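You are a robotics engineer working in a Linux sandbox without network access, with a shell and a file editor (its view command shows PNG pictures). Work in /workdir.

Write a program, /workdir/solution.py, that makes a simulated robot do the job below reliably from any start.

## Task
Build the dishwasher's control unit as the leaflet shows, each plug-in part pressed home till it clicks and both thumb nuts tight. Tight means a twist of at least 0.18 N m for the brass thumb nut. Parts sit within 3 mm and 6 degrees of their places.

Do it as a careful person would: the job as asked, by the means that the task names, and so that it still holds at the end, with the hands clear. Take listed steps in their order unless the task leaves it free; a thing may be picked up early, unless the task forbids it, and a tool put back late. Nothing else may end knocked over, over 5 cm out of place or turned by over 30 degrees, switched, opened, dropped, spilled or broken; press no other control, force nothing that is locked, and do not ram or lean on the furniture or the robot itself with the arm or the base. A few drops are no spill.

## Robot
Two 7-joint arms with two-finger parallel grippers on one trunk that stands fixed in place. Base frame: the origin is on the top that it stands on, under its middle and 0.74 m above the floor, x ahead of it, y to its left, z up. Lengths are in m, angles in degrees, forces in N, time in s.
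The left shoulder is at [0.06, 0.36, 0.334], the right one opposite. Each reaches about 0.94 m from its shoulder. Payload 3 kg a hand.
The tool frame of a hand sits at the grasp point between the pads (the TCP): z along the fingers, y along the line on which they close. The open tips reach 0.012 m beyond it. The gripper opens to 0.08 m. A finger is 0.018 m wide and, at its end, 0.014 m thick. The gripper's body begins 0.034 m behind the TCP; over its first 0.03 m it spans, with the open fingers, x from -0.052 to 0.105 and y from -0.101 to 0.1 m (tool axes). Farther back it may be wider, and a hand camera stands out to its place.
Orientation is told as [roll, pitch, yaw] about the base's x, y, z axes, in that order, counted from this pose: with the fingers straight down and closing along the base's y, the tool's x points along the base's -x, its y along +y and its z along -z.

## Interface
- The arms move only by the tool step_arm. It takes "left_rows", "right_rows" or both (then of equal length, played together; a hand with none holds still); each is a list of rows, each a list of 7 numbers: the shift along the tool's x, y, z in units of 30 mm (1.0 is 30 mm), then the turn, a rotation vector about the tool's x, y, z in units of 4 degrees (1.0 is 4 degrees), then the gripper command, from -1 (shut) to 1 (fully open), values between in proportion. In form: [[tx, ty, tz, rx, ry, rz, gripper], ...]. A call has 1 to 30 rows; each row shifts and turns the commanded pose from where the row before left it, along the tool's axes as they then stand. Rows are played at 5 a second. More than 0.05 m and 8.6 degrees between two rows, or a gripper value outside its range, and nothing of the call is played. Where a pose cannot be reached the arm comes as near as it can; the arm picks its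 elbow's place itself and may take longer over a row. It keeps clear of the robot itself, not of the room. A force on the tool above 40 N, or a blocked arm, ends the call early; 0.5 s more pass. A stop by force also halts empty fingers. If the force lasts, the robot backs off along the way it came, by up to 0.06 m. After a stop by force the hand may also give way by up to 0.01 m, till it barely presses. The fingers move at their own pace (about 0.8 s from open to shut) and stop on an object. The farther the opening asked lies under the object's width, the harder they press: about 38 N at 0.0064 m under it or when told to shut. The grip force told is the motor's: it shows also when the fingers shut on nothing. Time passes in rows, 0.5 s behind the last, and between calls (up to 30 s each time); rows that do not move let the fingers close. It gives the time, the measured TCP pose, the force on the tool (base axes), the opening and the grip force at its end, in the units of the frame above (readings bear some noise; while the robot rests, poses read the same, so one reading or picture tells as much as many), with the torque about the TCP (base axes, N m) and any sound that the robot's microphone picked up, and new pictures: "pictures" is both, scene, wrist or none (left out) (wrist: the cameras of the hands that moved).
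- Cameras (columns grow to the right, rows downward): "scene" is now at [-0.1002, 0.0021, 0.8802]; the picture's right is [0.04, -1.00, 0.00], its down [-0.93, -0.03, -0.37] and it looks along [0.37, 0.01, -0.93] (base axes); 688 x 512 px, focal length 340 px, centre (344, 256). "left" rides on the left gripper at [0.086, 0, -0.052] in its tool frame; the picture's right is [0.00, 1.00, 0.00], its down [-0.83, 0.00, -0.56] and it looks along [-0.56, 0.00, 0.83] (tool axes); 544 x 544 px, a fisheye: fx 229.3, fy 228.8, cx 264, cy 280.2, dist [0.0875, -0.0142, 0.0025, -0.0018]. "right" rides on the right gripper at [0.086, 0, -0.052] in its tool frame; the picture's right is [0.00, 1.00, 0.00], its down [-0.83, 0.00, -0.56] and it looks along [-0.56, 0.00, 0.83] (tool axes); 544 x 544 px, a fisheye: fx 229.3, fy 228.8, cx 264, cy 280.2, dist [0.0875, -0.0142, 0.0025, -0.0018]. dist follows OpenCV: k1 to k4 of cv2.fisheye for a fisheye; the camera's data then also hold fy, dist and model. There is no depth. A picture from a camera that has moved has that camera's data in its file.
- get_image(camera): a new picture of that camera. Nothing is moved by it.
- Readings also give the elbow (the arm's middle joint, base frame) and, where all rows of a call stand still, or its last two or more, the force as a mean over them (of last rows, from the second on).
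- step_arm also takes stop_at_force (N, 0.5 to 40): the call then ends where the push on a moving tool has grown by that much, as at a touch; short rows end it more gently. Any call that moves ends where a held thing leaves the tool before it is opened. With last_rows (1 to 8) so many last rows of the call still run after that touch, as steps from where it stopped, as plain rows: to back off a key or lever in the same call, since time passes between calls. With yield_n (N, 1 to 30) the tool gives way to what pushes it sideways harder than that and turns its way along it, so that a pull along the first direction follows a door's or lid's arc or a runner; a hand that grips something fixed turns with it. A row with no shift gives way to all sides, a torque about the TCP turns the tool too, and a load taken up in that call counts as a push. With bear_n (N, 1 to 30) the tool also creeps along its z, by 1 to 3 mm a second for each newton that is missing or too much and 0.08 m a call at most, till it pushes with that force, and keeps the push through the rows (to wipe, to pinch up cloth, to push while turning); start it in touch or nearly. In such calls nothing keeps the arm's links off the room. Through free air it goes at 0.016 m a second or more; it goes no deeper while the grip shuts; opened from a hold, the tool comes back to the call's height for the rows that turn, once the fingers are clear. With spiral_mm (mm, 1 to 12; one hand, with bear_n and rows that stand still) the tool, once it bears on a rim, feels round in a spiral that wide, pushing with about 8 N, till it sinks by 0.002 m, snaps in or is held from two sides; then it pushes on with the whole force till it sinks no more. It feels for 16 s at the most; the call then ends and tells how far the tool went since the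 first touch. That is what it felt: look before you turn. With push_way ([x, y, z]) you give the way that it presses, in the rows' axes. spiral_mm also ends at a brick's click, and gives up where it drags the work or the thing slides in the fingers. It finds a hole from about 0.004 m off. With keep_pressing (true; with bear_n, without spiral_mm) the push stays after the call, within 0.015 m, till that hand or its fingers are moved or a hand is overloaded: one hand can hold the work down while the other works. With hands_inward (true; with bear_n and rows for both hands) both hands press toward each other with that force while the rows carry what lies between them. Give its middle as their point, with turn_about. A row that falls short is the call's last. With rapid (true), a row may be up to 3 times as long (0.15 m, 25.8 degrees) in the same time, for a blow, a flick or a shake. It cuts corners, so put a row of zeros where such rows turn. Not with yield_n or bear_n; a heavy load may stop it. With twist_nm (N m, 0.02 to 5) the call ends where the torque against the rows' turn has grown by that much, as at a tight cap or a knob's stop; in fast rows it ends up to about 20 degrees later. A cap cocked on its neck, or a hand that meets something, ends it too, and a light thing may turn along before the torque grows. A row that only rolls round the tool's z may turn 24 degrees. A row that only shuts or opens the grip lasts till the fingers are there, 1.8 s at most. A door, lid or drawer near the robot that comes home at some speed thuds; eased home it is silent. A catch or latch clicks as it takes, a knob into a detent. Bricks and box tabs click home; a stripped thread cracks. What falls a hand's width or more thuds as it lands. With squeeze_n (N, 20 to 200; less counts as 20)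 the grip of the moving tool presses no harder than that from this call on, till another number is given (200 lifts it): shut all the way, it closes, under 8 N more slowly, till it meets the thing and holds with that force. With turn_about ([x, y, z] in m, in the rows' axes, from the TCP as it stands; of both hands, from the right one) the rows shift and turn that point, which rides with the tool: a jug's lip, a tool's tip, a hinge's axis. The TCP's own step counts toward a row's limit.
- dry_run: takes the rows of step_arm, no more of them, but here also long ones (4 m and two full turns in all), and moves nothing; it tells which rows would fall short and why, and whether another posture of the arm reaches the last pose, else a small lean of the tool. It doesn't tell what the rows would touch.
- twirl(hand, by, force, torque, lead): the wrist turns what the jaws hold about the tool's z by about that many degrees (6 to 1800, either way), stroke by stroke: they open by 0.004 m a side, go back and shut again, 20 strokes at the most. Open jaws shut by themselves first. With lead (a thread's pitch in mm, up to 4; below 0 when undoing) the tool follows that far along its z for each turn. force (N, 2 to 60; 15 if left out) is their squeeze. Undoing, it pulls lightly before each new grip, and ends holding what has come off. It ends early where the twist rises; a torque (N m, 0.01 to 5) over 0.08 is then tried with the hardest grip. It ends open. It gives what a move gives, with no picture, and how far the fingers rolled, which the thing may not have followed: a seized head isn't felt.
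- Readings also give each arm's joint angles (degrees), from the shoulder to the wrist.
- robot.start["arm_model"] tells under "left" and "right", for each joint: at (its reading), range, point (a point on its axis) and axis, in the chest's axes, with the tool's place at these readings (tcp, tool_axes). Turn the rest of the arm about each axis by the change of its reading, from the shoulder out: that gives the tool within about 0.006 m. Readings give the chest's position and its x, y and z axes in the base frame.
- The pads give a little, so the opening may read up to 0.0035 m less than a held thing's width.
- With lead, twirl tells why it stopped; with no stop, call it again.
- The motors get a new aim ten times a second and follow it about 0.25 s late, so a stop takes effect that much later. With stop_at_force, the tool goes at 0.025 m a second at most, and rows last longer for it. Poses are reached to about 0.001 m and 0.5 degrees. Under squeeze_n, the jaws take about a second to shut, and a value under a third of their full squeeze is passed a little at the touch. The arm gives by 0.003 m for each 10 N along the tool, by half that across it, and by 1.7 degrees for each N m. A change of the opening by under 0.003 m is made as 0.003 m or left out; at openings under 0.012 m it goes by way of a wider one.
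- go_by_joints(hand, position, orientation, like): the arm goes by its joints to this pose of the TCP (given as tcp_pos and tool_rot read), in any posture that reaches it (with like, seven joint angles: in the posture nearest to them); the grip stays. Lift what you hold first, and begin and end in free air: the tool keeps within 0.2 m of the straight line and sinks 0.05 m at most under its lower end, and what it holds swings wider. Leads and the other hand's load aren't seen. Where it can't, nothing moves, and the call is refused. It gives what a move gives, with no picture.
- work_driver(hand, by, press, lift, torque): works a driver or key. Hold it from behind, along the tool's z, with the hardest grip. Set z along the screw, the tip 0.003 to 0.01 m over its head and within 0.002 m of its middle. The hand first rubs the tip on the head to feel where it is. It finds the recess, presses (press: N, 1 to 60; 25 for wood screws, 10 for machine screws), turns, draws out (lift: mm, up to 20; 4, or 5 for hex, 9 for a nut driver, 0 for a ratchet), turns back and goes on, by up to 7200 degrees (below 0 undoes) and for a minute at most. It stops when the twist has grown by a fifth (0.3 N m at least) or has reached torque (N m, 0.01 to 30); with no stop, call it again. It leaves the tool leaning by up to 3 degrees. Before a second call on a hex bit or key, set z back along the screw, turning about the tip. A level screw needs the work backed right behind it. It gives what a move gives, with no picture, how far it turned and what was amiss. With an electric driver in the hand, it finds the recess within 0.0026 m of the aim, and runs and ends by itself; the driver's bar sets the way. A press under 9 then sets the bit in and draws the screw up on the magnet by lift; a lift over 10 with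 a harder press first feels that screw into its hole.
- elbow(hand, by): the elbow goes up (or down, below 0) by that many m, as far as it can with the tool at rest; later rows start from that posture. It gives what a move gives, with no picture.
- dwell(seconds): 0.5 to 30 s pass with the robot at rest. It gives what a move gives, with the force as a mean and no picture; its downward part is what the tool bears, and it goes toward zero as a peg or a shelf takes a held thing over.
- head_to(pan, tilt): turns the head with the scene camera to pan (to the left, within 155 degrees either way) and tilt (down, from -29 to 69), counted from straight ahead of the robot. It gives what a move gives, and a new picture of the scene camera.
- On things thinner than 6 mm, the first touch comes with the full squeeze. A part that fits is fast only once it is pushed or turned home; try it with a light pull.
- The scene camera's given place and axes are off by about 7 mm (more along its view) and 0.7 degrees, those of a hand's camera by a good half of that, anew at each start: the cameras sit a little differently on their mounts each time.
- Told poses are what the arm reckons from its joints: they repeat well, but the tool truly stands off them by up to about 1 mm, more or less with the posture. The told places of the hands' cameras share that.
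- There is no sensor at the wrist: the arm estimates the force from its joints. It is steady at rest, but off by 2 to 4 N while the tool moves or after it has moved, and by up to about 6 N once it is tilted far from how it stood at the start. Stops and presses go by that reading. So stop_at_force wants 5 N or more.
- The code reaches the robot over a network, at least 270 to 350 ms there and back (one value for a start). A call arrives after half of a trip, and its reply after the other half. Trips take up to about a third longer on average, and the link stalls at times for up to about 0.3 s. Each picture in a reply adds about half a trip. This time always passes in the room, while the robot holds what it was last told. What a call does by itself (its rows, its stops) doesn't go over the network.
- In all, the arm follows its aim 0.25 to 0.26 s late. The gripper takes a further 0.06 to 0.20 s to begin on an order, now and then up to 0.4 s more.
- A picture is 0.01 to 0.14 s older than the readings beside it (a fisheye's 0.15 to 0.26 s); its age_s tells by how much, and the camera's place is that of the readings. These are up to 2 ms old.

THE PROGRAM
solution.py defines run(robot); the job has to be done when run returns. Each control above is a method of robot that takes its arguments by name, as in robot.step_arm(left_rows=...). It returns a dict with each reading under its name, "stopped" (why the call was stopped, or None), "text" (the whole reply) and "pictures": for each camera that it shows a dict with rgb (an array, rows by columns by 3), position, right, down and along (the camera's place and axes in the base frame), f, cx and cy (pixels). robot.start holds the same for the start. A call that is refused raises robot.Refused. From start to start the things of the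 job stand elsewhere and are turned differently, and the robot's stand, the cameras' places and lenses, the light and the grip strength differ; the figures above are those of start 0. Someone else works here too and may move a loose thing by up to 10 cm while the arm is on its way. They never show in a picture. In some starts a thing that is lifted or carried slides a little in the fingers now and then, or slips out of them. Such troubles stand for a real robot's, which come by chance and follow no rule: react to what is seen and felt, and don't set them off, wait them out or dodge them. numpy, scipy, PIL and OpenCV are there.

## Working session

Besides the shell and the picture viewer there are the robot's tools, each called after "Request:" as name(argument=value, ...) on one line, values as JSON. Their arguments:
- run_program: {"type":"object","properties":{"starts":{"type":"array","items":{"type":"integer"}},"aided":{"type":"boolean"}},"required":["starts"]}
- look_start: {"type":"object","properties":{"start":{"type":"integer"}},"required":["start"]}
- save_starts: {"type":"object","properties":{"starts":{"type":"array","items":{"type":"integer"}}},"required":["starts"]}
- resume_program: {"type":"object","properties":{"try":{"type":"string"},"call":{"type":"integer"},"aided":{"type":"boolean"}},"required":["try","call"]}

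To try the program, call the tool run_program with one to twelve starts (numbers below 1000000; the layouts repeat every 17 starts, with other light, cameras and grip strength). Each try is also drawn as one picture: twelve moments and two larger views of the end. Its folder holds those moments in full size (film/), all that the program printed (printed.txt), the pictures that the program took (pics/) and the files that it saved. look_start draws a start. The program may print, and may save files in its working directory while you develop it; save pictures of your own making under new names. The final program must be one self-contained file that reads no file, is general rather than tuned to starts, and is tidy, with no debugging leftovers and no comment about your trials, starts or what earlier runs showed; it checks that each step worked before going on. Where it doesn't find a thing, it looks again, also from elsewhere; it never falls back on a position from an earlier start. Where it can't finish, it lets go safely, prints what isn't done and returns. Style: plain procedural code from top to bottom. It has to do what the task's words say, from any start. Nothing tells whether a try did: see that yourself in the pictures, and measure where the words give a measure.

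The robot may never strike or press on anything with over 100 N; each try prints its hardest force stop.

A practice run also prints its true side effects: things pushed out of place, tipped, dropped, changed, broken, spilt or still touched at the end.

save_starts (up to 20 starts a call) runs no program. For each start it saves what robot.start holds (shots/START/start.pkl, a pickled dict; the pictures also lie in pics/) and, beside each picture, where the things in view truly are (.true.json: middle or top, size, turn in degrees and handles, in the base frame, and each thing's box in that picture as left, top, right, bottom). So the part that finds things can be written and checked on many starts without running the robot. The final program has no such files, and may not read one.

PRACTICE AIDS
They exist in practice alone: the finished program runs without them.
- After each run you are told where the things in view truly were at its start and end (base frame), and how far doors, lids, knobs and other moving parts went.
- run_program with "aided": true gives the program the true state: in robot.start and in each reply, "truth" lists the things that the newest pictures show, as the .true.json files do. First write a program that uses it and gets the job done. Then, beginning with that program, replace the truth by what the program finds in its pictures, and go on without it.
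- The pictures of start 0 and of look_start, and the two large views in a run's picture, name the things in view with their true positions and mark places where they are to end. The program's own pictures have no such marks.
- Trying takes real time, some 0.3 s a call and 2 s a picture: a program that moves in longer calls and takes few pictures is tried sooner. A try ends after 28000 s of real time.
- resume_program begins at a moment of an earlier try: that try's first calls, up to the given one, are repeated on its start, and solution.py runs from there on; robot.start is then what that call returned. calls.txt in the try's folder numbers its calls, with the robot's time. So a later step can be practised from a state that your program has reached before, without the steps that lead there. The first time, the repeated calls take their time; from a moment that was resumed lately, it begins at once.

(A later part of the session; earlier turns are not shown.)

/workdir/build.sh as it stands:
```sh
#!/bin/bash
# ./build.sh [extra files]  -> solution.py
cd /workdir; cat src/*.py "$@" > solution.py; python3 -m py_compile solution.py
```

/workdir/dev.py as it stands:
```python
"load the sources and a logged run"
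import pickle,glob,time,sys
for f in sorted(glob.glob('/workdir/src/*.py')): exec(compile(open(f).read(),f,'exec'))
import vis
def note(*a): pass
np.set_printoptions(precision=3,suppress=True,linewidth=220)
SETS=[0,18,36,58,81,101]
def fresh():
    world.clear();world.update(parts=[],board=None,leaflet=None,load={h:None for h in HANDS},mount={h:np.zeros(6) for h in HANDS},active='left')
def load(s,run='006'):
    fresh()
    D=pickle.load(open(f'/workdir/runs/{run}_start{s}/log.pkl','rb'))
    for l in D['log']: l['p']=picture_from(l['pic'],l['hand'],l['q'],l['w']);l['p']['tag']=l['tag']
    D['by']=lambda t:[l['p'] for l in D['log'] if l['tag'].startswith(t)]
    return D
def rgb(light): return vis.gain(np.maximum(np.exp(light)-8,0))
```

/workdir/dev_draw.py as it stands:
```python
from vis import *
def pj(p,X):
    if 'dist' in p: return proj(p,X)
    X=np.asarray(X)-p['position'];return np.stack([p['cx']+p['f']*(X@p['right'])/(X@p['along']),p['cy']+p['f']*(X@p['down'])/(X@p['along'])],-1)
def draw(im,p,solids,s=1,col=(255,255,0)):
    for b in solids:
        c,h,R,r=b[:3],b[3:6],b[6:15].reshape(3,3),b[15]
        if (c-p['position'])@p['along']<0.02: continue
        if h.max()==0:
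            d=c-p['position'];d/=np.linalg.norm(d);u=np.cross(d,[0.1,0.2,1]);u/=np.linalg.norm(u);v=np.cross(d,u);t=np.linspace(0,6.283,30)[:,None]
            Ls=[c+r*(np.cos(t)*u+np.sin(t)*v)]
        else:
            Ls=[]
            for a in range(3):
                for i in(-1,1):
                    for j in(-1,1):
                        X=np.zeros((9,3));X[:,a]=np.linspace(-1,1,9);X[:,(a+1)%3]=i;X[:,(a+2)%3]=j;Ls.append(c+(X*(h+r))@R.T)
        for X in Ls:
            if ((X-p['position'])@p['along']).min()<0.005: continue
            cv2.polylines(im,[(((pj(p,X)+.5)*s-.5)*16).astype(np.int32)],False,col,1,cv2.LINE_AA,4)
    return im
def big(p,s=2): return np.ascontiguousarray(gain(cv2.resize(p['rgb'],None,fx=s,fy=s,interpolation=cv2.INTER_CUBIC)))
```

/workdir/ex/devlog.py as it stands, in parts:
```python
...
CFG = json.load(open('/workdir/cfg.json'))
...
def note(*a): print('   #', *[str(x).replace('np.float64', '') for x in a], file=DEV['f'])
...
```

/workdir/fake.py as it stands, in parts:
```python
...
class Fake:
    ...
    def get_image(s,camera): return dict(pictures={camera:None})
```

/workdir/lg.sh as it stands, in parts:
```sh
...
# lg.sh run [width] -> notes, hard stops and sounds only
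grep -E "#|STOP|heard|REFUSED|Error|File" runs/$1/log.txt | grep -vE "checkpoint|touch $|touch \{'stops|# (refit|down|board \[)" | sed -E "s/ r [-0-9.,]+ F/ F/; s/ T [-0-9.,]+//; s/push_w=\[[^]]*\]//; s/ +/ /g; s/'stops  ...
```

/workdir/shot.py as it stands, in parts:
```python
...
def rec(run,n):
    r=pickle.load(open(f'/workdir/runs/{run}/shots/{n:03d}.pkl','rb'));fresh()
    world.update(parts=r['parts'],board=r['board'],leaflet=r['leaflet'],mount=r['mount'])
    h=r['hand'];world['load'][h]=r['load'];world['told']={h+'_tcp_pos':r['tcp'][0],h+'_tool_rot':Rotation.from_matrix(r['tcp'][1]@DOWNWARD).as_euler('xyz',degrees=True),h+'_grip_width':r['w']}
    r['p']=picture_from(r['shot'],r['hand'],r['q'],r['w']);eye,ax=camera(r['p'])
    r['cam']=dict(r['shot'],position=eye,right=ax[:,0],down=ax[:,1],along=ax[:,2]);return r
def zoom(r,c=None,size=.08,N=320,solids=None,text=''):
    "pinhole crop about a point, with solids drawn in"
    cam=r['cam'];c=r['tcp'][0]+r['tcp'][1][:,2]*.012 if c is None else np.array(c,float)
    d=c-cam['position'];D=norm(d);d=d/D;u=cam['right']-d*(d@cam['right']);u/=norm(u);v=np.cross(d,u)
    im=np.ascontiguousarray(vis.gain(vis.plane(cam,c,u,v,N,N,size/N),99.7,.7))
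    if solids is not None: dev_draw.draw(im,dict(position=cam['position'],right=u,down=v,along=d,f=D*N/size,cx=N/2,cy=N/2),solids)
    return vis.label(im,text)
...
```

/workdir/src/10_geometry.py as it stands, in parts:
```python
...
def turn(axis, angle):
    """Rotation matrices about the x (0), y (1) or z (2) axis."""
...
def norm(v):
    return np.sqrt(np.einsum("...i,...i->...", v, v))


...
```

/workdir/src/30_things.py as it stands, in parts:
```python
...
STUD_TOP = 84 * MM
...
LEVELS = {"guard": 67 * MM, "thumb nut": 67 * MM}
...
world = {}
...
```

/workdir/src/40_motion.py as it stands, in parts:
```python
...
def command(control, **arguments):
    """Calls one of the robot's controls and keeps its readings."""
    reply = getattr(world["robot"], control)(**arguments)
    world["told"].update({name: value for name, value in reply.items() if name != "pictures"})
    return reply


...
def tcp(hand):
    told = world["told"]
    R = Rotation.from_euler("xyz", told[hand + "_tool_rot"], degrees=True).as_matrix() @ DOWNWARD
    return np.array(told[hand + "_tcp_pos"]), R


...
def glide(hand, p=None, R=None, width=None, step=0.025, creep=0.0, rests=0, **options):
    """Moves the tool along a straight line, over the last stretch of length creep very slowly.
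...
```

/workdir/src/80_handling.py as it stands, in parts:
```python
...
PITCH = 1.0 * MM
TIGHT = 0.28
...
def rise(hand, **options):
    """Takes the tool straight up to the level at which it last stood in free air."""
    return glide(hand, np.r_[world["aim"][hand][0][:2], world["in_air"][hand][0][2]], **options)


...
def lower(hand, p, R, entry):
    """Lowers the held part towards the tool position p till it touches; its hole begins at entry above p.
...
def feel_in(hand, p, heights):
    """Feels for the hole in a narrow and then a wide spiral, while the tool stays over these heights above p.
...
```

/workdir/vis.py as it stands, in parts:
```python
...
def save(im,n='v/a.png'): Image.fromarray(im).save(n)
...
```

View /workdir/runs/017_start50/film.png

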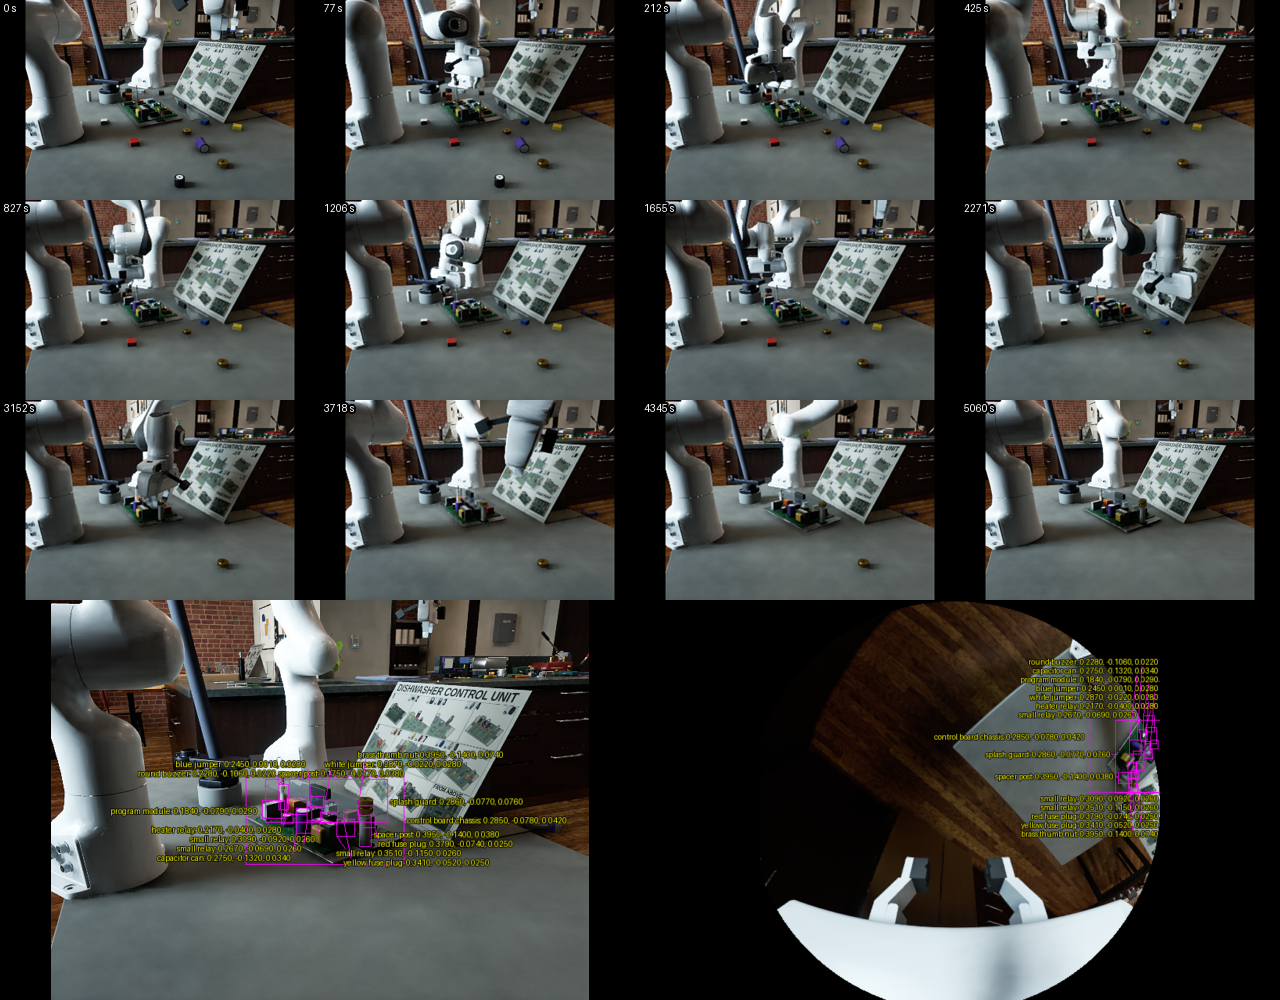

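```bash
cd /workdir && cat shot.py | head -50; sed -n '/plan guard (0, 0) \[0.342/,/twirl 6.0/p' runs/017_start50/log.txt | sed -E "s/push_w=\[[^]]*\]//; s/ +/ /g" | cut -c1-210
```

```text
"helpers to look at the pictures that a dev run saved"
exec(open('/workdir/dev.py').read())
import dev_draw
def rec(run,n):
    r=pickle.load(open(f'/workdir/runs/{run}/shots/{n:03d}.pkl','rb'));fresh()
    world.update(parts=r['parts'],board=r['board'],leaflet=r['leaflet'],mount=r['mount'])
    h=r['hand'];world['load'][h]=r['load'];world['told']={h+'_tcp_pos':r['tcp'][0],h+'_tool_rot':Rotation.from_matrix(r['tcp'][1]@DOWNWARD).as_euler('xyz',degrees=True),h+'_grip_width':r['w']}
    r['p']=picture_from(r['shot'],r['hand'],r['q'],r['w']);eye,ax=camera(r['p'])
    r['cam']=dict(r['shot'],position=eye,right=ax[:,0],down=ax[:,1],along=ax[:,2]);return r
def zoom(r,c=None,size=.08,N=320,solids=None,text=''):
    "pinhole crop about a point, with solids drawn in"
    cam=r['cam'];c=r['tcp'][0]+r['tcp'][1][:,2]*.012 if c is None else np.array(c,float)
    d=c-cam['position'];D=norm(d);d=d/D;u=cam['right']-d*(d@cam['right']);u/=norm(u);v=np.cross(d,u)
    im=np.ascontiguousarray(vis.gain(vis.plane(cam,c,u,v,N,N,size/N),99.7,.7))
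    if solids is not None: dev_draw.draw(im,dict(position=cam['position'],right=u,down=v,along=d,f=D*N/size,cx=N/2,cy=N/2),solids)
    return vis.label(im,text)
def held(r):
    k,o,t=r['load'];p,R=r['tcp'];return placed(shape_of(k,0),p+R@o,R@t)
 # plan guard (0, 0) [0.342 0.033 0.014] [0. 0. 1.] ('left', True, False, (0.9))
1164 2792s go_by l p 342.5,33.6,87.8 r 0.2,0.2,45.5 F -2,-1,0 T 0.13,-0.19,-0.06 w 79.8 
1165 2793s step_ l (1, 0.68) p 342.6,33.7,87.7 r 0.0,-0.1,45.6 F -2,-1,0 T 0.12,-0.21,-0.06 w 66.6 
1166 pic 181 left
 # refit [ 0. -0.3 0. ] 2.36
1167 2796s step_ l (2, 0.68) stop_a=7.0 p 342.6,33.8,61.6 r 0.1,-0.1,46.1 F -1,-1,0 T 0.08,-0.18,0.00 w 66.6 
1168 2799s step_ l (13, 0.68) stop_a=7.0 p 342.2,33.8,22.2 r 0.1,-0.1,46.1 F -1,0,-0 T 0.04,-0.21,-0.09 w 66.6 
1169 2801s step_ l (1, -1.0) p 342.2,33.8,22.4 r 0.1,-0.1,46.1 F -1,1,4 T 0.31,0.44,-0.20 w 51.9 
1170 2803s step_ l (6, -1.0) p 342.2,34.3,86.7 r 0.1,-0.1,45.6 F -3,-1,-1 T 0.10,-0.51,-0.15 w 51.6 
1171 2806s go_by l p 348.0,-112.9,310.2 r -5.6,-24.5,-42.3 F -0,-2,-3 T 0.16,-0.11,-0.12 w 51.6 
1172 2809s go_by l p 225.2,-60.5,125.6 r 0.1,-0.1,-132.6 F -1,-0,-2 T 0.15,-0.17,-0.05 w 51.6 
1173 pic 182 left
 # board [-0.13 -0.13 0.244]
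1174 2811s step_ l (1, -1.0) p 224.3,-61.4,125.5 r 0.0,-0.1,-132.6 F -2,-0,-3 T 0.11,-0.30,-0.06 w 51.6 
1175 2812s step_ l (2, -1.0) stop_a=7.0 p 224.4,-61.6,111.5 r 0.0,-0.1,-132.6 F -2,-1,-3 T 0.20,-0.27,0.08 w 51.6 
1176 2815s step_ l (19, -1.0) stop_a=7.0 p 224.6,-62.4,106.0 r 0.1,-0.1,-132.6 F -1,-1,-1 T 0.09,-0.34,-0.04 w 51.6 STOP: stopped in row 7 touch 
 # first stop [ 0.154 -0.453 19.602]
1177 2819s step_ l (7, -1.0) bear_n=14.0 spiral=4 p 223.5,-62.9,85.5 r 0.1,0.0,-132.7 F -2,-2,1 T 0.53,0.21,0.08 w 51.6 STOP: stopped in row 7 (left hand): it sank and bears again, or is held from two sides; th
 # spiral [-0.946 -0.953 -0.898]
 # spiral [-0.946 -0.953 -0.898]
1178 2820s step_ l (1, 0.43) p 223.4,-63.0,85.4 r 0.1,0.0,-132.7 F -2,-2,-2 T 0.21,-0.16,0.02 w 56.7 
1179 2822s step_ l (2, 0.43) p 223.0,-62.8,125.8 r 0.1,0.0,-132.7 F -4,-0,-2 T 0.12,-0.50,-0.19 w 56.7 
1180 pic 183 left
 # board [-0.058 0.044 -0.048]
 # checkpoint call 1180 cpu 613 [('thumb nut', (-127, 0))]
 # plan thumb nut (-127, 0) [ 0.428 -0.198 0.006] [0. 0. 1.] ('left', True, False, (0.5))
1181 2824s go_by l p 223.5,-62.6,176.2 r 0.1,0.0,-132.7 F -1,-0,-1 T 0.12,-0.15,-0.08 w 56.7 
1182 2826s go_by l p 427.8,-198.4,80.6 r -0.1,-0.2,-164.9 F -2,-1,-1 T -0.02,-0.18,-0.10 w 56.7 
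1183 2827s step_ l (1, 0.04) p 427.6,-198.3,80.6 r 0.0,-0.1,-164.8 F -2,-0,-1 T -0.05,-0.23,-0.09 w 41.7 
1184 pic 184 left
 # refit [1.8 1.05 0. ] 1.75
1185 2830s step_ l (2, 0.04) stop_a=7.0 p 428.2,-197.4,54.6 r 0.0,-0.1,-164.8 F -1,-0,-0 T 0.00,-0.20,0.03 w 41.7 
1186 2834s step_ l (13, 0.04) stop_a=7.0 p 429.3,-197.3,15.8 r 0.0,-0.1,-164.8 F -2,1,0 T 0.08,-0.39,0.04 w 41.7 
1187 2835s step_ l (1, -1.0) p 429.3,-197.3,15.6 r 0.0,-0.1,-164.8 F -3,2,0 T 0.08,-0.42,0.02 w 24.3 
1188 2837s step_ l (6, -1.0) p 427.9,-198.3,80.9 r 0.0,-0.1,-164.8 F -1,-1,-0 T 0.05,-0.17,-0.09 w 24.3 
1189 2838s go_by l p 318.3,-147.6,171.9 r -0.1,0.1,167.6 F -0,-0,-1 T 0.04,-0.21,-0.13 w 24.3 
1190 2840s go_by l p 318.1,-147.4,121.1 r -0.1,0.1,167.1 F -1,-1,-0 T 0.11,-0.23,0.03 w 24.3 
1191 pic 185 left
 # board None
 # board None
1192 2842s step_ l (1, -1.0) p 318.1,-147.5,121.4 r -0.1,0.1,167.1 F -1,-2,-0 T 0.11,-0.21,0.02 w 24.3 
1193 2843s step_ l (2, -1.0) stop_a=7.0 p 318.3,-147.7,108.2 r -0.1,0.1,167.1 F -2,-1,-0 T 0.16,-0.20,0.10 w 24.3 
1194 2847s step_ l (19, -1.0) stop_a=7.0 p 318.1,-147.4,89.5 r -0.1,0.1,167.1 F -2,-1,2 T 0.11,-0.26,0.12 w 24.3 STOP: stopped in row 14 touch 
 # first stop [0.134 0.316 6.9 ]
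 # spiral [0.134 0.316 6.9 ]
 # spiral [0.134 0.316 6.9 ]
1195 2886s twirl l by=540 lead=1.0 torque=0.28 p 316.6,-147.2,87.7 r -0.3,-0.1,166.7 F -1,-1,-0 T 0.16,-0.19,-0.12 w 38.4 {'fingers rolled': 540.0, 'strokes': 5}
 # twirl 1.5 [-1.366 0.516 5.1 ]
1196 2887s step_ l (1, -0.06) p 317.9,-147.8,88.6 r 0.1,0.2,167.2 F -2,-1,0 T 0.09,-0.17,-0.20 w 38.4 
1197 2927s twirl l by=540 lead=1.0 torque=0.28 p 316.6,-147.2,87.8 r 0.5,0.1,166.2 F -1,-1,1 T 0.12,-0.32,0.04 w 38.4 {'fingers rolled': 540.0, 'strokes': 5}
 # twirl 3.0 [-1.366 0.516 5.2 ]
1198 2928s step_ l (1, -0.06) p 318.5,-147.7,86.2 r -0.1,0.1,167.6 F -2,1,1 T -0.04,-0.32,0.03 w 38.4 
1199 2969s twirl l by=540 lead=1.0 torque=0.28 p 317.0,-147.2,84.5 r -0.1,0.6,167.2 F -3,-0,-2 T 0.00,-0.44,-0.10 w 38.4 {'fingers rolled': 540.0, 'strokes': 5}
 # twirl 4.5 [-0.966 0.516 1.9 ]
1200 2970s step_ l (1, -0.06) p 317.0,-147.5,85.8 r -0.2,-0.1,167.1 F -4,-0,-1 T 0.07,-0.50,-0.09 w 38.4 
1201 3010s twirl l by=540 lead=1.0 torque=0.28 p 317.0,-146.9,84.5 r -0.3,-0.6,166.7 F -1,-1,0 T 0.23,-0.27,-0.11 w 38.4 {'fingers rolled': 540.0, 'strokes': 5}
 # twirl 6.0 [-0.966 0.816 1.9 ]
```

```bash
cd /workdir && export OMP_NUM_THREADS=1 && cat > t24.py <<'EOF'
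exec(open('/workdir/shot.py').read())
run='017_start50'
ims=[]
for n,c in ((184,(0.429,-0.197,0.01)),(185,(0.318,-0.147,0.09)),(190,(0.318,-0.147,0.07)),(191,(0.318,-0.147,0.07)),(195,(0.318,-0.147,0.07)),(196,(0.318,-0.147,0.07)),(197,(0.318,-0.147,0.07)),(199,(0.318,-0.147,0.07)),(204,(0.318,-0.147,0.07)),(205,(0.318,-0.147,0.07)),(209,(0.318,-0.147,0.07)),(210,(0.318,-0.147,0.07))):
    r=rec(run,n);ims.append(zoom(r,c,.07,300,None,str(n)))
vis.save(np.vstack([np.hstack(ims[i:i+4]) for i in (0,4,8)]))
EOF
python3 t24.py; grep -n "def save" -A4 vis.py
```

```text
16:def save(im,n='v/a.png'): Image.fromarray(im).save(n)
17-def pin(p,c,size=0.07,N=300,up=(0,0,1)):
18-    c=np.array(c,float);d=c-p['position'];d/=np.linalg.norm(d)
19-    u=np.cross(d,up);
20-    if np.linalg.norm(u)<0.1: u=-p['right']
```

View /workdir/v/a.png

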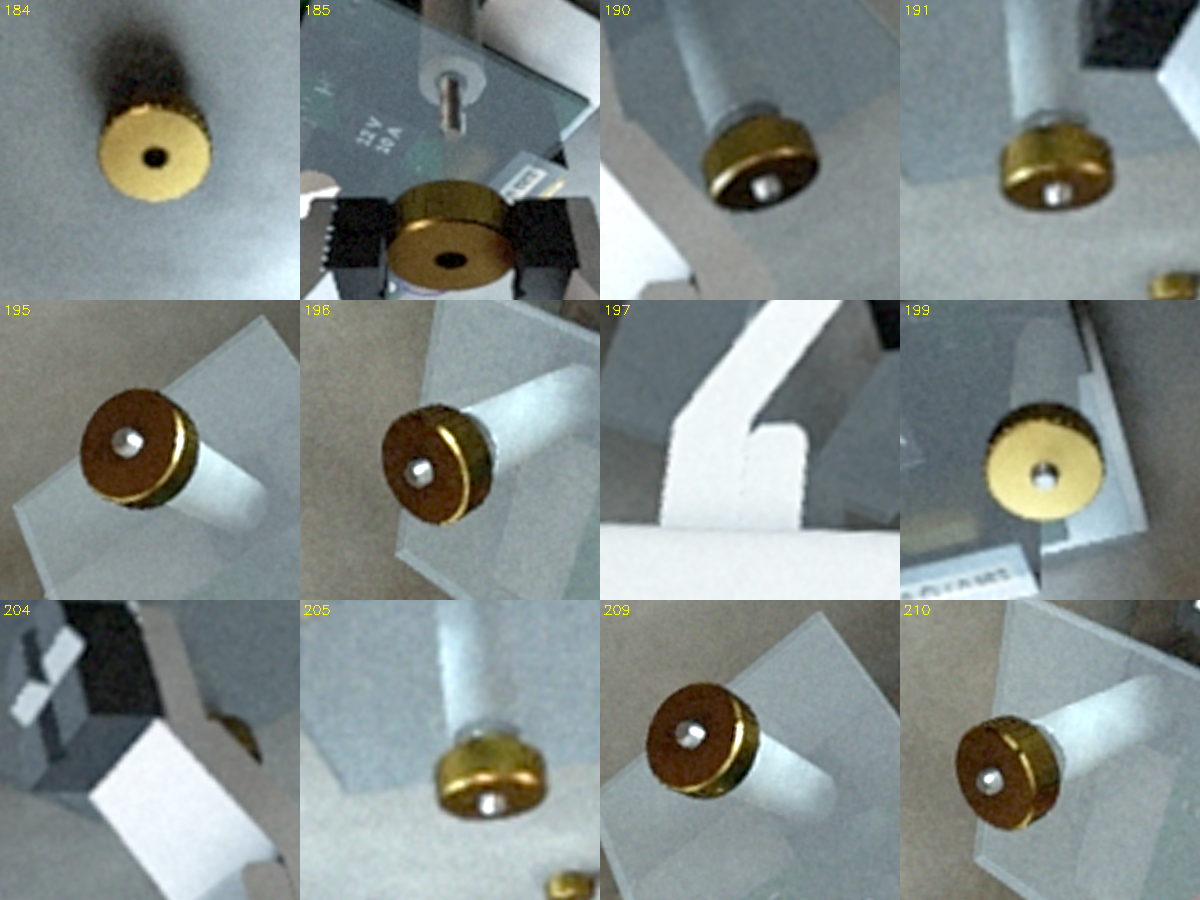

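```bash
cd /workdir && sed -n '/plan buzzer (36, 52) \[ 0.316 -0.002  0.01 \] \[0. 0. 1.\]/,/# lost/p' runs/017_start40/log.txt | head -40 | sed -E "s/push_w=\[[^]]*\]//; s/ +/ /g" | cut -c1-190; grep -n "pic\|plan" runs/017_start40/log.txt | sed -n '40,75p' | cut -c1-110 | tr '\n' ';'
```

```text
 # plan buzzer (36, 52) [ 0.316 -0.002 0.01 ] [0. 0. 1.] ('right', True, False, (1.8))
60 140s go_by l p 474.0,400.6,238.0 r -7.5,14.5,-15.9 F 0,1,0 T -0.15,0.13,0.06 w 80.0 
61 142s go_by l p 331.7,749.3,399.9 r -0.4,-0.1,-0.1 F 1,-0,-1 T 0.03,0.04,0.06 w 80.0 
62 145s go_by r p 550.0,-372.2,231.7 r -2.4,0.7,6.9 F -0,1,-0 T -0.03,0.09,-0.06 w 80.0 
63 148s go_by r p 315.9,-2.0,88.4 r 0.0,-0.1,14.8 F 1,2,-0 T -0.15,0.13,-0.04 w 80.0 
64 149s step_ r (1, -0.05) p 316.2,-2.2,88.3 r 0.0,0.0,14.8 F 1,2,-0 T -0.13,0.12,-0.02 w 38.0 
65 pic 24 right
 # refit [-0.9 0.3 0. ] 1.93
66 152s step_ r (2, -0.05) stop_a=7.0 p 316.0,-2.0,61.8 r 0.0,0.0,14.8 F 1,2,2 T -0.21,0.19,-0.01 w 38.0 
67 155s step_ r (13, -0.05) stop_a=7.0 p 315.6,-2.1,23.0 r 0.1,0.0,14.8 F 1,2,1 T -0.08,0.16,0.08 w 38.0 
68 157s step_ r (1, -1.0) p 315.6,-2.1,23.1 r 0.1,0.0,14.8 F 1,2,1 T -0.09,0.16,0.07 w 20.7 
69 159s step_ r (6, -1.0) p 317.2,-1.9,88.1 r 0.0,0.0,14.8 F 1,-0,-0 T 0.10,0.06,-0.11 w 20.7 
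70 162s go_by r p 276.4,210.4,100.2 r 0.0,0.2,46.8 F 1,1,-0 T 0.01,0.13,-0.05 w 20.7 
71 pic 25 right
 # board [-0.064 -0.047 0.001]
72 163s step_ r (1, -1.0) p 276.6,210.2,100.2 r 0.0,0.2,46.8 F 1,1,-0 T 0.01,0.13,-0.06 w 20.7 
73 166s step_ r (5, -1.0) stop_a=7.0 p 276.1,210.1,51.2 r 0.0,0.2,46.8 F 1,3,2 T -0.11,0.08,0.00 w 20.7 
74 169s step_ r (13, -1.0) stop_a=7.0 p 276.0,210.2,40.1 r 0.0,0.2,46.8 F 1,0,2 T 0.01,0.07,0.00 w 20.7 STOP: stopped in row 10 touch 
 # first stop [0.165 0.452 4.999]
75 171s step_ r (7, -1.0) bear_n=14.0 p 275.9,210.2,40.1 r 0.1,-0.1,46.8 F -1,-5,13 T 0.01,0.09,0.01 w 20.7 
 # spiral [0.065 0.452 4.999]
 # spiral [0.065 0.452 4.999]
76 174s step_ r (7, -1.0) bear_n=22.0 p 275.9,210.1,40.0 r 0.1,-0.2,46.8 F -2,-10,21 T 0.01,0.11,0.02 w 20.7 
77 176s step_ r (7, -1.0) bear_n=30.0 p 276.4,209.5,37.5 r 0.2,-0.2,46.9 F -4,-13,29 T 0.01,0.18,0.05 w 20.7 
 # pressed False [ 0.565 -0.248 2.399]
78 178s step_ r (1, -0.35) p 276.3,209.4,37.0 r 0.2,-0.2,46.9 F 1,-1,1 T 0.19,0.02,0.12 w 26.0 
79 180s step_ r (3, -0.35) p 275.9,210.4,87.3 r -0.1,-0.1,46.8 F 1,0,-0 T 0.09,0.12,-0.07 w 26.0 
80 181s step_ r (1, -0.85) p 276.3,209.6,100.4 r 0.2,0.2,46.4 F 1,1,-0 T 0.07,0.01,-0.05 w 26.0 
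81 186s step_ r (23, -0.85) stop_a=7.0 p 276.5,209.7,42.6 r 0.1,0.1,46.6 F 1,2,1 T -0.14,0.08,-0.03 w 26.0 
82 188s step_ r (7, -0.85) bear_n=14.0 p 276.6,210.4,36.1 r 0.0,-0.2,46.6 F 0,-4,14 T -0.10,-0.13,0.02 w 20.7 
83 191s step_ r (7, -0.85) bear_n=22.0 p 276.6,210.4,36.1 r 0.0,-0.3,46.7 F -1,-9,23 T -0.13,-0.11,0.02 w 20.5 
84 193s step_ r (7, -0.85) bear_n=30.0 p 276.6,210.5,35.9 r 0.0,-0.3,46.8 F -3,-12,30 T -0.15,-0.11,0.08 w 20.5 
 # finger tips False [0.683 0.664 3.9 ]
85 194s step_ r (3, -0.85) p 276.4,210.1,88.2 r 0.0,-0.1,46.6 F 2,1,-0 T 0.00,0.23,-0.08 w 20.5 
86 196s step_ r (1, -0.33) p 276.3,209.5,99.6 r 0.0,-0.1,46.6 F -0,0,-1 T 0.00,-0.08,0.08 w 26.5 
87 200s step_ r (16, -0.33) stop_a=7.0 p 276.0,209.4,37.7 r 0.1,-0.1,46.6 F 1,1,2 T -0.05,0.10,0.14 w 26.5 
88 201s step_ r (1, -1.0) p 276.0,209.3,37.3 r 0.1,-0.1,47.1 F 0,-0,2 T 0.03,0.11,0.09 w 0.0 
89 204s step_ r (8, -1.0) stop_a=6 p 276.2,209.4,45.7 r 0.1,-0.1,47.1 F 1,1,-2 T -0.06,0.15,0.01 w 0.0 
 # lost [0.276 0.21 0.033]
146:119 pic 38 left;148:   # plan buzzer (36, 52) [0.245 0.191 0.023] [0.8 0.6 0.1] ('right', False, 'rough', (2.3));154:125 pic 39 right;166:136 pic 40 right;169:138 pic 41 right;171:140 pic 42 right;173:142 pic 43 right;176:144 pic 44 right;178:146 pic 45 right;179:   # plan buzzer (36, 52) [ 0.341 -0.022  0.011] [-0.1  1.   0. ] ('right', False, False, (6.1));183:150 pic 46 right;197:162 pic 47 right;202:165 pic 48 right;203:   # plan buzzer (36, 52) [ 0.318 -0.004  0.01 ] [-0.  0. -1.] ('left', False, False, (3.3));209:171 pic 49 left;223:183 pic 50 left;228:186 pic 51 left;230:188 pic 52 left;231:   # plan buzzer (36, 52) [ 0.34  -0.049  0.011] [ 0.1  1.  -0. ] ('right', False, False, (3.5));237:194 pic 53 right;251:206 pic 54 right;256:209 pic 55 right;257:   # plan buzzer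 (36, 52) [ 0.32  -0.008  0.01 ] [-0. -0. -1.] ('left', False, False, (3.3));263:215 pic 56 left;277:227 pic 57 left;282:230 pic 58 left;285:233 pic 59 left;286:   # plan buzzer (36, 52) [ 0.341 -0.052  0.011] [-0.  1. -0.] ('right', False, False, (3.5));292:239 pic 60 right;306:251 pic 61 right;311:254 pic 62 right;312:   # plan buzzer (36, 52) [ 0.317 -0.002  0.01 ] [ 0. -0. -1.] ('left', False, False, (3.3));318:260 pic 63 left;332:272 pic 64 left;337:275 pic 65 left;339:277 pic 66 left;
```

```bash
cd /workdir && grep -h -B9 "# finger tips" runs/01[047]_start*/log.txt | grep -E "step_|finger tips" | sed -E "s/push_w=\[[^]]*\]//; s/ r [-0-9.,]+ F/ F/; s/ T [-0-9.,]+//; s/ +/ /g" | cut -c1-130 | tail -70
```

```text
749 1620s step_ r (7, -1.0) bear_n=30.0 p 269.6,107.7,40.8 F -7,-11,31 w 13.9 
750 1622s step_ r (1, -0.53) p 269.7,107.7,40.7 F 1,-1,1 w 19.1 
751 1623s step_ r (3, -0.53) p 270.7,106.9,90.2 F 0,-1,1 w 19.1 
752 1625s step_ r (1, -0.85) p 270.0,106.9,101.0 F 2,-1,-1 w 6.1 
753 1630s step_ r (23, -0.85) stop_a=7.0 p 270.2,107.1,47.8 F -0,0,2 w 6.1 STOP: stopped in row 22 touch 
754 1632s step_ r (7, -0.85) bear_n=14.0 p 270.3,107.6,47.4 F -3,-2,14 w 6.1 
755 1635s step_ r (7, -0.85) bear_n=22.0 p 270.0,107.2,46.6 F -4,-6,20 w 6.1 {'heard': 'snap'}
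 # finger tips True [-0.019 0.934 12.8 ]
552 1202s step_ l (7, -1.0) bear_n=22.0 p 231.5,-49.4,40.9 F 1,9,21 w 14.1 
553 1205s step_ l (7, -1.0) bear_n=30.0 p 231.8,-49.3,40.4 F -1,12,29 w 14.1 
554 1207s step_ l (1, -0.53) p 231.8,-49.3,40.3 F 1,2,-0 w 19.2 
555 1208s step_ l (3, -0.53) p 230.8,-48.9,90.2 F 0,1,-1 w 19.2 
556 1210s step_ l (1, -0.85) p 230.1,-50.0,101.2 F 1,2,-0 w 6.4 
557 1215s step_ l (23, -0.85) stop_a=7.0 p 229.3,-49.9,47.8 F 1,2,2 w 6.4 STOP: stopped in row 22 touch 
558 1217s step_ l (7, -0.85) bear_n=14.0 p 229.7,-49.9,47.4 F -0,3,13 w 6.6 
559 1219s step_ l (7, -0.85) bear_n=22.0 p 229.6,-50.2,46.5 F -1,7,19 w 6.7 {'heard': 'snap'}
 # finger tips True [-0.297 -1.05 12.7 ]
76 168s step_ l (7, -1.0) bear_n=30.0 p 357.8,44.4,36.3 F -9,9,29 w 21.1 
77 171s step_ l (1, -0.35) p 357.7,44.4,36.1 F 0,0,0 w 25.9 
78 172s step_ l (3, -0.35) p 358.2,43.8,89.7 F -1,0,0 w 25.9 
79 174s step_ l (1, -0.85) p 358.2,43.6,100.0 F -0,0,-1 w 5.9 
80 179s step_ l (23, -0.85) stop_a=7.0 p 358.7,43.8,45.8 F -1,-0,2 w 5.9 STOP: stopped in row 23 touch 
81 181s step_ l (7, -0.85) bear_n=14.0 p 358.8,43.7,45.6 F -4,3,15 w 5.9 
82 184s step_ l (7, -0.85) bear_n=22.0 p 358.8,43.6,45.4 F -6,5,23 w 5.9 
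83 186s step_ l (7, -0.85) bear_n=30.0 p 358.8,44.0,44.6 F -8,7,32 w 5.9 {'heard': 'snap'}
 # finger tips True [ 0.448 0.26 12.6 ]
471 1046s step_ l (7, -1.0) bear_n=22.0 p 257.1,3.9,41.1 F -8,5,24 w 14.1 
472 1049s step_ l (7, -1.0) bear_n=30.0 p 257.1,3.9,41.0 F -9,7,29 w 14.1 
473 1050s step_ l (1, -0.53) p 256.8,3.9,41.1 F -2,1,0 w 19.2 
474 1052s step_ l (3, -0.53) p 257.7,4.7,91.4 F -4,1,-1 w 19.2 
475 1054s step_ l (1, -0.85) p 257.3,4.3,101.5 F -2,0,-2 w 6.7 
476 1059s step_ l (23, -0.85) stop_a=7.0 p 257.7,3.8,48.0 F -1,1,-0 w 6.7 STOP: stopped in row 22 touch 
477 1061s step_ l (7, -0.85) bear_n=14.0 p 258.1,3.5,47.6 F -3,5,14 w 6.7 
478 1063s step_ l (7, -0.85) bear_n=22.0 p 257.9,3.9,46.3 F -5,7,24 w 6.7 {'heard': 'snap'}
 # finger tips True [ 0.313 -0.393 12.5 ]
533 1177s step_ l (7, -1.0) bear_n=22.0 p 256.9,52.0,39.4 F -7,2,21 w 22.2 
534 1180s step_ l (7, -1.0) bear_n=30.0 p 256.9,52.0,39.3 F -8,4,28 w 22.2 
535 1182s step_ l (1, -0.33) p 257.0,52.0,39.3 F -2,1,-1 w 27.4 
536 1183s step_ l (3, -0.33) p 257.9,52.7,92.2 F -2,0,-1 w 27.4 
537 1185s step_ l (1, -0.85) p 259.1,51.7,100.2 F -1,1,-0 w 6.7 
538 1188s step_ l (22, -0.85) stop_a=7.0 p 258.4,51.6,56.1 F -2,0,2 w 6.7 STOP: stopped in row 13 touch 
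539 1190s step_ l (7, -0.85) bear_n=14.0 p 258.7,51.5,54.6 F -3,3,14 w 6.7 {'heard': 'snap'}
 # finger tips True [ 0.396 -0.627 20.8 ]
77 176s step_ r (7, -1.0) bear_n=30.0 p 276.4,209.5,37.5 F -4,-13,29 w 20.7 
78 178s step_ r (1, -0.35) p 276.3,209.4,37.0 F 1,-1,1 w 26.0 
79 180s step_ r (3, -0.35) p 275.9,210.4,87.3 F 1,0,-0 w 26.0 
80 181s step_ r (1, -0.85) p 276.3,209.6,100.4 F 1,1,-0 w 26.0 
81 186s step_ r (23, -0.85) stop_a=7.0 p 276.5,209.7,42.6 F 1,2,1 w 26.0 
82 188s step_ r (7, -0.85) bear_n=14.0 p 276.6,210.4,36.1 F 0,-4,14 w 20.7 
83 191s step_ r (7, -0.85) bear_n=22.0 p 276.6,210.4,36.1 F -1,-9,23 w 20.5 
84 193s step_ r (7, -0.85) bear_n=30.0 p 276.6,210.5,35.9 F -3,-12,30 w 20.5 
 # finger tips False [0.683 0.664 3.9 ]
386 860s step_ l (7, -1.0) bear_n=22.0 p 301.9,-36.0,42.8 F -7,7,23 w 27.2 
387 862s step_ l (7, -1.0) bear_n=30.0 p 301.8,-36.3,42.2 F -5,9,29 w 27.4 
388 864s step_ l (1, -0.21) p 301.5,-36.0,41.8 F -0,-2,-1 w 31.4 
389 866s step_ l (3, -0.21) p 301.3,-35.5,92.6 F 0,-0,-2 w 31.4 
390 867s step_ l (4, -0.85) p 301.2,-32.4,102.8 F 0,-2,-2 w 6.8 
391 872s step_ l (22, -0.85) stop_a=7.0 p 301.3,-31.9,57.1 F -0,-2,-1 w 6.8 STOP: stopped in row 18 touch 
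392 874s step_ l (7, -0.85) bear_n=14.0 p 301.6,-32.0,54.6 F -2,3,14 w 6.8 
393 876s step_ l (7, -0.85) bear_n=22.0 p 301.5,-32.0,51.0 F -2,6,21 w 6.8 {'heard': 'snap'}
 # finger tips True [ 0.755 -0.665 13. ]
648 1444s step_ l (7, -1.0) bear_n=22.0 p 344.4,26.6,42.3 F -7,7,23 w 14.2 
649 1446s step_ l (7, -1.0) bear_n=30.0 p 344.9,27.3,41.0 F -6,10,29 w 14.2 
650 1449s step_ l (1, -0.53) p 344.7,27.5,40.7 F 0,0,0 w 19.2 
651 1450s step_ l (3, -0.53) p 344.6,26.9,91.4 F -0,-1,-2 w 19.2 
652 1452s step_ l (1, -0.85) p 345.3,25.0,101.8 F 1,1,-0 w 6.4 
653 1456s step_ l (23, -0.85) stop_a=7.0 p 345.2,25.0,55.7 F 0,0,0 w 6.4 STOP: stopped in row 17 touch 
654 1458s step_ l (7, -0.85) bear_n=14.0 p 345.4,24.4,54.8 F -3,-0,14 w 6.4 
655 1460s step_ l (7, -0.85) bear_n=22.0 p 345.3,24.2,54.2 F -4,2,21 w 6.8 {'heard': 'snap'}
 # finger tips True [ 0.531 -2.038 20.4 ]
```

```bash
cd /workdir && grep -h "# twirl\|twirl.*STOP" runs/01[047]_start*/log.txt | sed -E "s/.*STOP: the twist.*/STOP/; s/ *# twirl ([0-9.]+).*/\1/" | tr '\n' ' ' | sed 's/ 1.5 /\n1.5 /g'; echo; sed -n 76,84p runs/017_start40/calls.txt | cut -c1-250
```

```text
1.5 3.0 4.5 6.0 STOP 6.1
1.5 3.0 4.5 6.0 STOP 6.7
1.5 3.0 4.5 6.0 STOP 6.1
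1.5 3.0 4.5 6.0 STOP 6.7
1.5 3.0 4.5 6.0 STOP 6.0
1.5 3.0 4.5 6.0 STOP 6.9
1.5 3.0 4.5 6.0 STOP 6.3
1.5 3.0 4.5 6.0 7.5 STOP 7.8
1.5 3.0 4.5 6.0 STOP 6.0
1.5 3.0 4.5 6.0 7.5 STOP 8.0
1.5 3.0 4.5 6.0 7.5 9.0 10.5 12.0 13.5 15.0 16.5 18.0 19.5 21.0
1.5 STOP 2.3 3.8 5.3 STOP 6.4
1.5 3.0 4.5 6.0 7.5 STOP 7.7
1.5 3.0 4.5 6.0 STOP 6.6
1.5 3.0 4.5 6.0 STOP 6.1
1.5 3.0 4.5 6.0 STOP 6.1 
76 173.6 s step_arm
77 175.8 s step_arm
78 178.2 s step_arm
79 179.6 s step_arm
80 180.7 s step_arm
81 186.2 s step_arm
82 188.4 s step_arm
83 190.7 s step_arm
84 192.9 s step_arm
```

```bash
cd /workdir
python3 - <<'EOF'
import json,glob
f=sorted(glob.glob('/workdir/shots/*/pics/*left.true.json'))[0]
d=json.load(open(f));print(type(d),str(d)[:600])
EOF
cat > ex/nut.py <<'EOF'

def nut_truth(hand):
    r = world['robot'].get_image(camera=hand); p = tcp(hand)[0]
    for t in r.get('truth') or []:
        if 'nut' in t['name'] and norm(np.array(t['middle'])[:2] - p[:2]) < .03: return t['middle'][2], [v for k, v in t.items() if 'turn' in k]
def screw_on(part, plan, p, R):
    hand = plan["hand"]
    lower(hand, p, R, STUD_TOP - LEVELS["thumb nut"])
    feel_in(hand, p, [0.011, 0.014])
    start, turns = tcp(hand)[0], 0.0
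    world["load"][hand] = None
    force = (15, 30)[plan['seat'][0] > 0]
    note('NUT', force, nut_truth(hand))
    for by in (1080, 540, 180, 180, 180, 180, 180, 180):
        reply = command("twirl", hand=hand, by=by, lead=1.0, torque=TIGHT, force=force)
        turns += reply.get("fingers rolled", 0) / 360
        note("twirl", round(turns, 2), nut_truth(hand), reply['text'][:0], reply['stopped'])
        world["aim"][hand] = tcp(hand)
        glide(hand, np.r_[start[:2], np.clip(start[2] - turns * PITCH, p[2], p[2] + 0.007)], R, plan["width"] + 0.012)
        if reply['stopped'] and turns > 4: break
    glide(hand, np.r_[start[:2], p[2]], R @ turn(2, -30))
    r = glide(hand, None, R @ turn(2, -15), twist_nm=0.3); note('free roll', r['stopped'], r[hand + '_wrist_torque'])
    glide(hand, None, R @ turn(2, -30)); r = glide(hand, width=0); note('gripped', r[hand + '_wrist_torque'], r[hand + '_grip_force'], nut_truth(hand))
    for k in range(16):
        r = command('step_arm', **{hand + '_rows': [[0, 0, 0, 0, 0, .25, -1]] * 3})
        note('roll', 3 * k + 3, 'yaw', r[hand + '_tool_rot'][2], 'Tz', r[hand + '_wrist_torque'][2], nut_truth(hand), r.get('heard'))
    world['aim'][hand] = tcp(hand)
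    glide(hand, width=plan['width'] + .012); note('released', nut_truth(hand))
    rise(hand)
    return True
_fit = fit
def fit(kind, seat): return kind not in CFG['only'] or _fit(kind, seat)
EOF
echo '{"only":["spacer","guard","thumb nut"]}' > cfg.json && ./build.sh ex/devlog.py ex/nut.py
```

```text
<class 'dict'> {'time_s': 0.0, 'things': [{'name': 'control board chassis', 'centre': [0.304, 0.108, 0.042], 'size': [0.284, 0.17, 0.084], 'yaw': -93.0, 'tilt': 0, 'foot_top_z': [0.0, 0.084], 'box': [-12, 29, 179, 199]}, {'name': 'spacer post', 'centre': [0.233, 0.462, 0.026], 'size': [0.018, 0.017, 0.052], 'yaw': -50.0, 'tilt': 0, 'foot_top_z': [0.0, 0.052], 'box': [286, 13, 313, 44]}, {'name': 'spacer post', 'centre': [0.414, 0.467, 0.026], 'size': [0.018, 0.017, 0.052], 'yaw': 55.0, 'tilt': 0, 'foot_top_z': [0.0, 0.052], 'box': [290, 155, 309, 172]}, {'name': 'splash guard', 'centre': [0.459, 0.089, 0.012
```

```bash
cd /workdir && python3 - <<'EOF'
s=open('ex/nut.py').read()
s=s.replace("""    for t in r.get('truth') or []:
        if 'nut' in t['name'] and norm(np.array(t['middle'])[:2] - p[:2]) < .03: return t['middle'][2], [v for k, v in t.items() if 'turn' in k]""","""    ts = r.get('truth') or []
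    for t in ts['things'] if isinstance(ts, dict) else ts:
        if 'nut' in t['name'] and norm(np.array(t['centre'])[:2] - p[:2]) < .03: return t['centre'][2], t['yaw']""")
open('ex/nut.py','w').write(s)
EOF
./build.sh ex/devlog.py ex/nut.py
```

```text
(no output)
```

Request:
run_program(starts=[50,21,53], aided=true)

```text
start 50: the program ran to its end; ended at 907 s after 308 calls; force stops 0; side effects: none; picture: runs/018_start50/film.png
truly, at the start (base frame, m): control board chassis middle [0.223, -0.063, 0.042], turned 137.0 degrees; spacer post middle [-0.091, -0.038, 0.026], turned -43.0 degrees; spacer post middle [-0.082, 0.199, 0.026], turned -163.0 degrees; splash guard middle [0.343, 0.032, 0.012], turned -44.0 degrees; small relay middle [0.024, 0.096, 0.01], turned 20.0 degrees; small relay middle [0.001, 0.167, 0.01], turned 143.0 degrees; small relay middle [0.184, 0.186, 0.01], turned 27.0 degrees; heater relay middle [0.073, 0.047, 0.016], turned 29.0 degrees; red fuse plug middle [0.306, -0.322, 0.007], turned -140.0 degrees; yellow fuse plug middle [0.575, -0.101, 0.007], turned -92.0 degrees; white jumper middle [0.138, -0.228, 0.008], turned 33.0 degrees; blue jumper middle [0.468, -0.097, 0.008], turned 66.0 degrees; program module middle [0.068, 0.183, 0.008], turned 100.0 degrees; capacitor can middle [0.493, -0.277, 0.014], turned 121.0 degrees; round buzzer middle [0.481, -0.441, 0.01], turned -26.0 degrees; brass thumb nut middle [0.429, -0.199, 0.007], turned 12.0 degrees
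truly, at the end (base frame, m): control board chassis middle [0.223, -0.063, 0.042], turned 138.0 degrees; spacer post middle [0.316, -0.148, 0.038], turned 63.0 degrees; spacer post middle [0.13, 0.022, 0.038], turned -92.0 degrees; splash guard middle [0.224, -0.063, 0.076], turned 138.0 degrees; small relay middle [0.024, 0.096, 0.01], turned 20.0 degrees; small relay middle [0.001, 0.167, 0.01], turned 143.0 degrees; small relay middle [0.184, 0.186, 0.01], turned 27.0 degrees; heater relay middle [0.073, 0.047, 0.016], turned 29.0 degrees; red fuse plug middle [0.306, -0.322, 0.007], turned -140.0 degrees; yellow fuse plug middle [0.575, -0.101, 0.007], turned -92.0 degrees; white jumper middle [0.138, -0.228, 0.008], turned 33.0 degrees; blue jumper middle [0.468, -0.097, 0.008], turned 66.0 degrees; program module middle [0.068, 0.183, 0.008], turned 100.0 degrees; capacitor can middle [0.493, -0.277, 0.014], turned 121.0 degrees; round buzzer middle [0.481, -0.441, 0.01], turned -26.0 degrees; brass thumb nut middle [0.316, -0.148, 0.074], turned 3.0 degrees
t 906.7 cpu 73

start 21: the program ran to its end; ended at 819 s after 281 calls; force stops 0; side effects: none; picture: runs/018_start21/film.png
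truly, at the start (base frame, m): control board chassis middle [0.305, 0.08, 0.042], turned -90.0 degrees; spacer post middle [0.223, 0.498, 0.026], turned -111.0 degrees; spacer post middle [0.162, 0.15, 0.026], turned 37.0 degrees; splash guard middle [0.452, 0.056, 0.012], turned -90.0 degrees; small relay middle [0.303, 0.321, 0.01], turned 7.0 degrees; small relay middle [0.403, 0.392, 0.01], turned 90.0 degrees; small relay middle [0.325, 0.413, 0.01], turned -134.0 degrees; heater relay middle [0.463, 0.262, 0.016], turned 80.0 degrees; red fuse plug middle [0.181, -0.091, 0.007], turned 47.0 degrees; yellow fuse plug middle [0.373, -0.184, 0.007], turned 83.0 degrees; white jumper middle [0.147, -0.227, 0.008], turned -49.0 degrees; blue jumper middle [0.232, -0.143, 0.008], turned 4.0 degrees; program module middle [0.193, 0.271, 0.008], turned 147.0 degrees; capacitor can middle [0.123, -0.002, 0.014], turned -6.0 degrees; round buzzer middle [0.323, -0.207, 0.01], turned 46.0 degrees; brass thumb nut middle [0.131, 0.088, 0.007], turned 128.0 degrees
truly, at the end (base frame, m): control board chassis middle [0.305, 0.08, 0.042], turned -90.0 degrees; spacer post middle [0.305, -0.045, 0.038], turned -141.0 degrees; spacer post middle [0.305, 0.206, 0.038], turned 39.0 degrees; splash guard middle [0.305, 0.08, 0.076], turned -90.0 degrees; small relay middle [0.303, 0.321, 0.01], turned 7.0 degrees; small relay middle [0.403, 0.392, 0.01], turned 90.0 degrees; small relay middle [0.325, 0.413, 0.01], turned -134.0 degrees; heater relay middle [0.463, 0.262, 0.016], turned 80.0 degrees; red fuse plug middle [0.181, -0.091, 0.007], turned 47.0 degrees; yellow fuse plug middle [0.373, -0.184, 0.007], turned 83.0 degrees; white jumper middle [0.147, -0.227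, 0.008], turned -49.0 degrees; blue jumper middle [0.232, -0.143, 0.008], turned 4.0 degrees; program module middle [0.193, 0.271, 0.008], turned 147.0 degrees; capacitor can middle [0.123, -0.002, 0.014], turned -6.0 degrees; round buzzer middle [0.323, -0.207, 0.01], turned 46.0 degrees; brass thumb nut middle [0.305, 0.206, 0.074], turned 51.0 degrees
t 818.8 cpu 38

start 53: the program ran to its end; ended at 823 s after 283 calls; force stops 0; side effects: none; picture: runs/018_start53/film.png
truly, at the start (base frame, m): control board chassis middle [0.233, 0.064, 0.042], turned -2.0 degrees; spacer post middle [0.4, 0.219, 0.026], turned 42.0 degrees; spacer post middle [0.453, 0.296, 0.026], turned 5.0 degrees; splash guard middle [0.449, -0.013, 0.012], turned -96.0 degrees; small relay middle [0.228, 0.257, 0.01], turned -88.0 degrees; small relay middle [0.334, 0.496, 0.01], turned 115.0 degrees; small relay middle [0.023, 0.183, 0.01], turned 97.0 degrees; heater relay middle [0.295, 0.312, 0.016], turned 28.0 degrees; red fuse plug middle [0.344, -0.08, 0.007], turned 128.0 degrees; yellow fuse plug middle [0.408, -0.205, 0.007], turned 174.0 degrees; white jumper middle [0.172, -0.234, 0.008], turned -74.0 degrees; blue jumper middle [0.287, -0.084, 0.008], turned 143.0 degrees; program module middle [0.379, 0.308, 0.008], turned -156.0 degrees; capacitor can middle [0.299, -0.234, 0.014], turned 125.0 degrees; round buzzer middle [0.311, -0.292, 0.01], turned -20.0 degrees; brass thumb nut middle [0.501, -0.274, 0.007], turned 166.0 degrees
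truly, at the end (base frame, m): control board chassis middle [0.231, 0.061, 0.042], turned -1.0 degrees; spacer post middle [0.357, 0.059, 0.038], turned -27.0 degrees; splash guard middle [0.23, 0.062, 0.076], turned -1.0 degrees; small relay middle [0.228, 0.257, 0.01], turned -88.0 degrees; small relay middle [0.023, 0.183, 0.01], turned 97.0 degrees; heater relay middle [0.295, 0.312, 0.016], turned 28.0 degrees; red fuse plug middle [0.344, -0.08, 0.007], turned 128.0 degrees; yellow fuse plug middle [0.408, -0.205, 0.007], turned 174.0 degrees; white jumper middle [0.172, -0.234, 0.008], turned -74.0 degrees; blue jumper middle [0.287, -0.084, 0.008], turned 143.0 degrees; program module middle [0.379, 0.308, 0.008], turned -156.0 degrees; capacitor can middle [0.299, -0.234, 0.014], turned 125.0 degrees; round buzzer middle [0.311, -0.292, 0.01], turned -20.0 degrees; brass thumb nut middle [0.357, 0.059, 0.074], turned 178.0 degrees; brass thumb nut middle [0.105, 0.063, 0.074], turned 162.0 degrees
t 823.1 cpu 39
```

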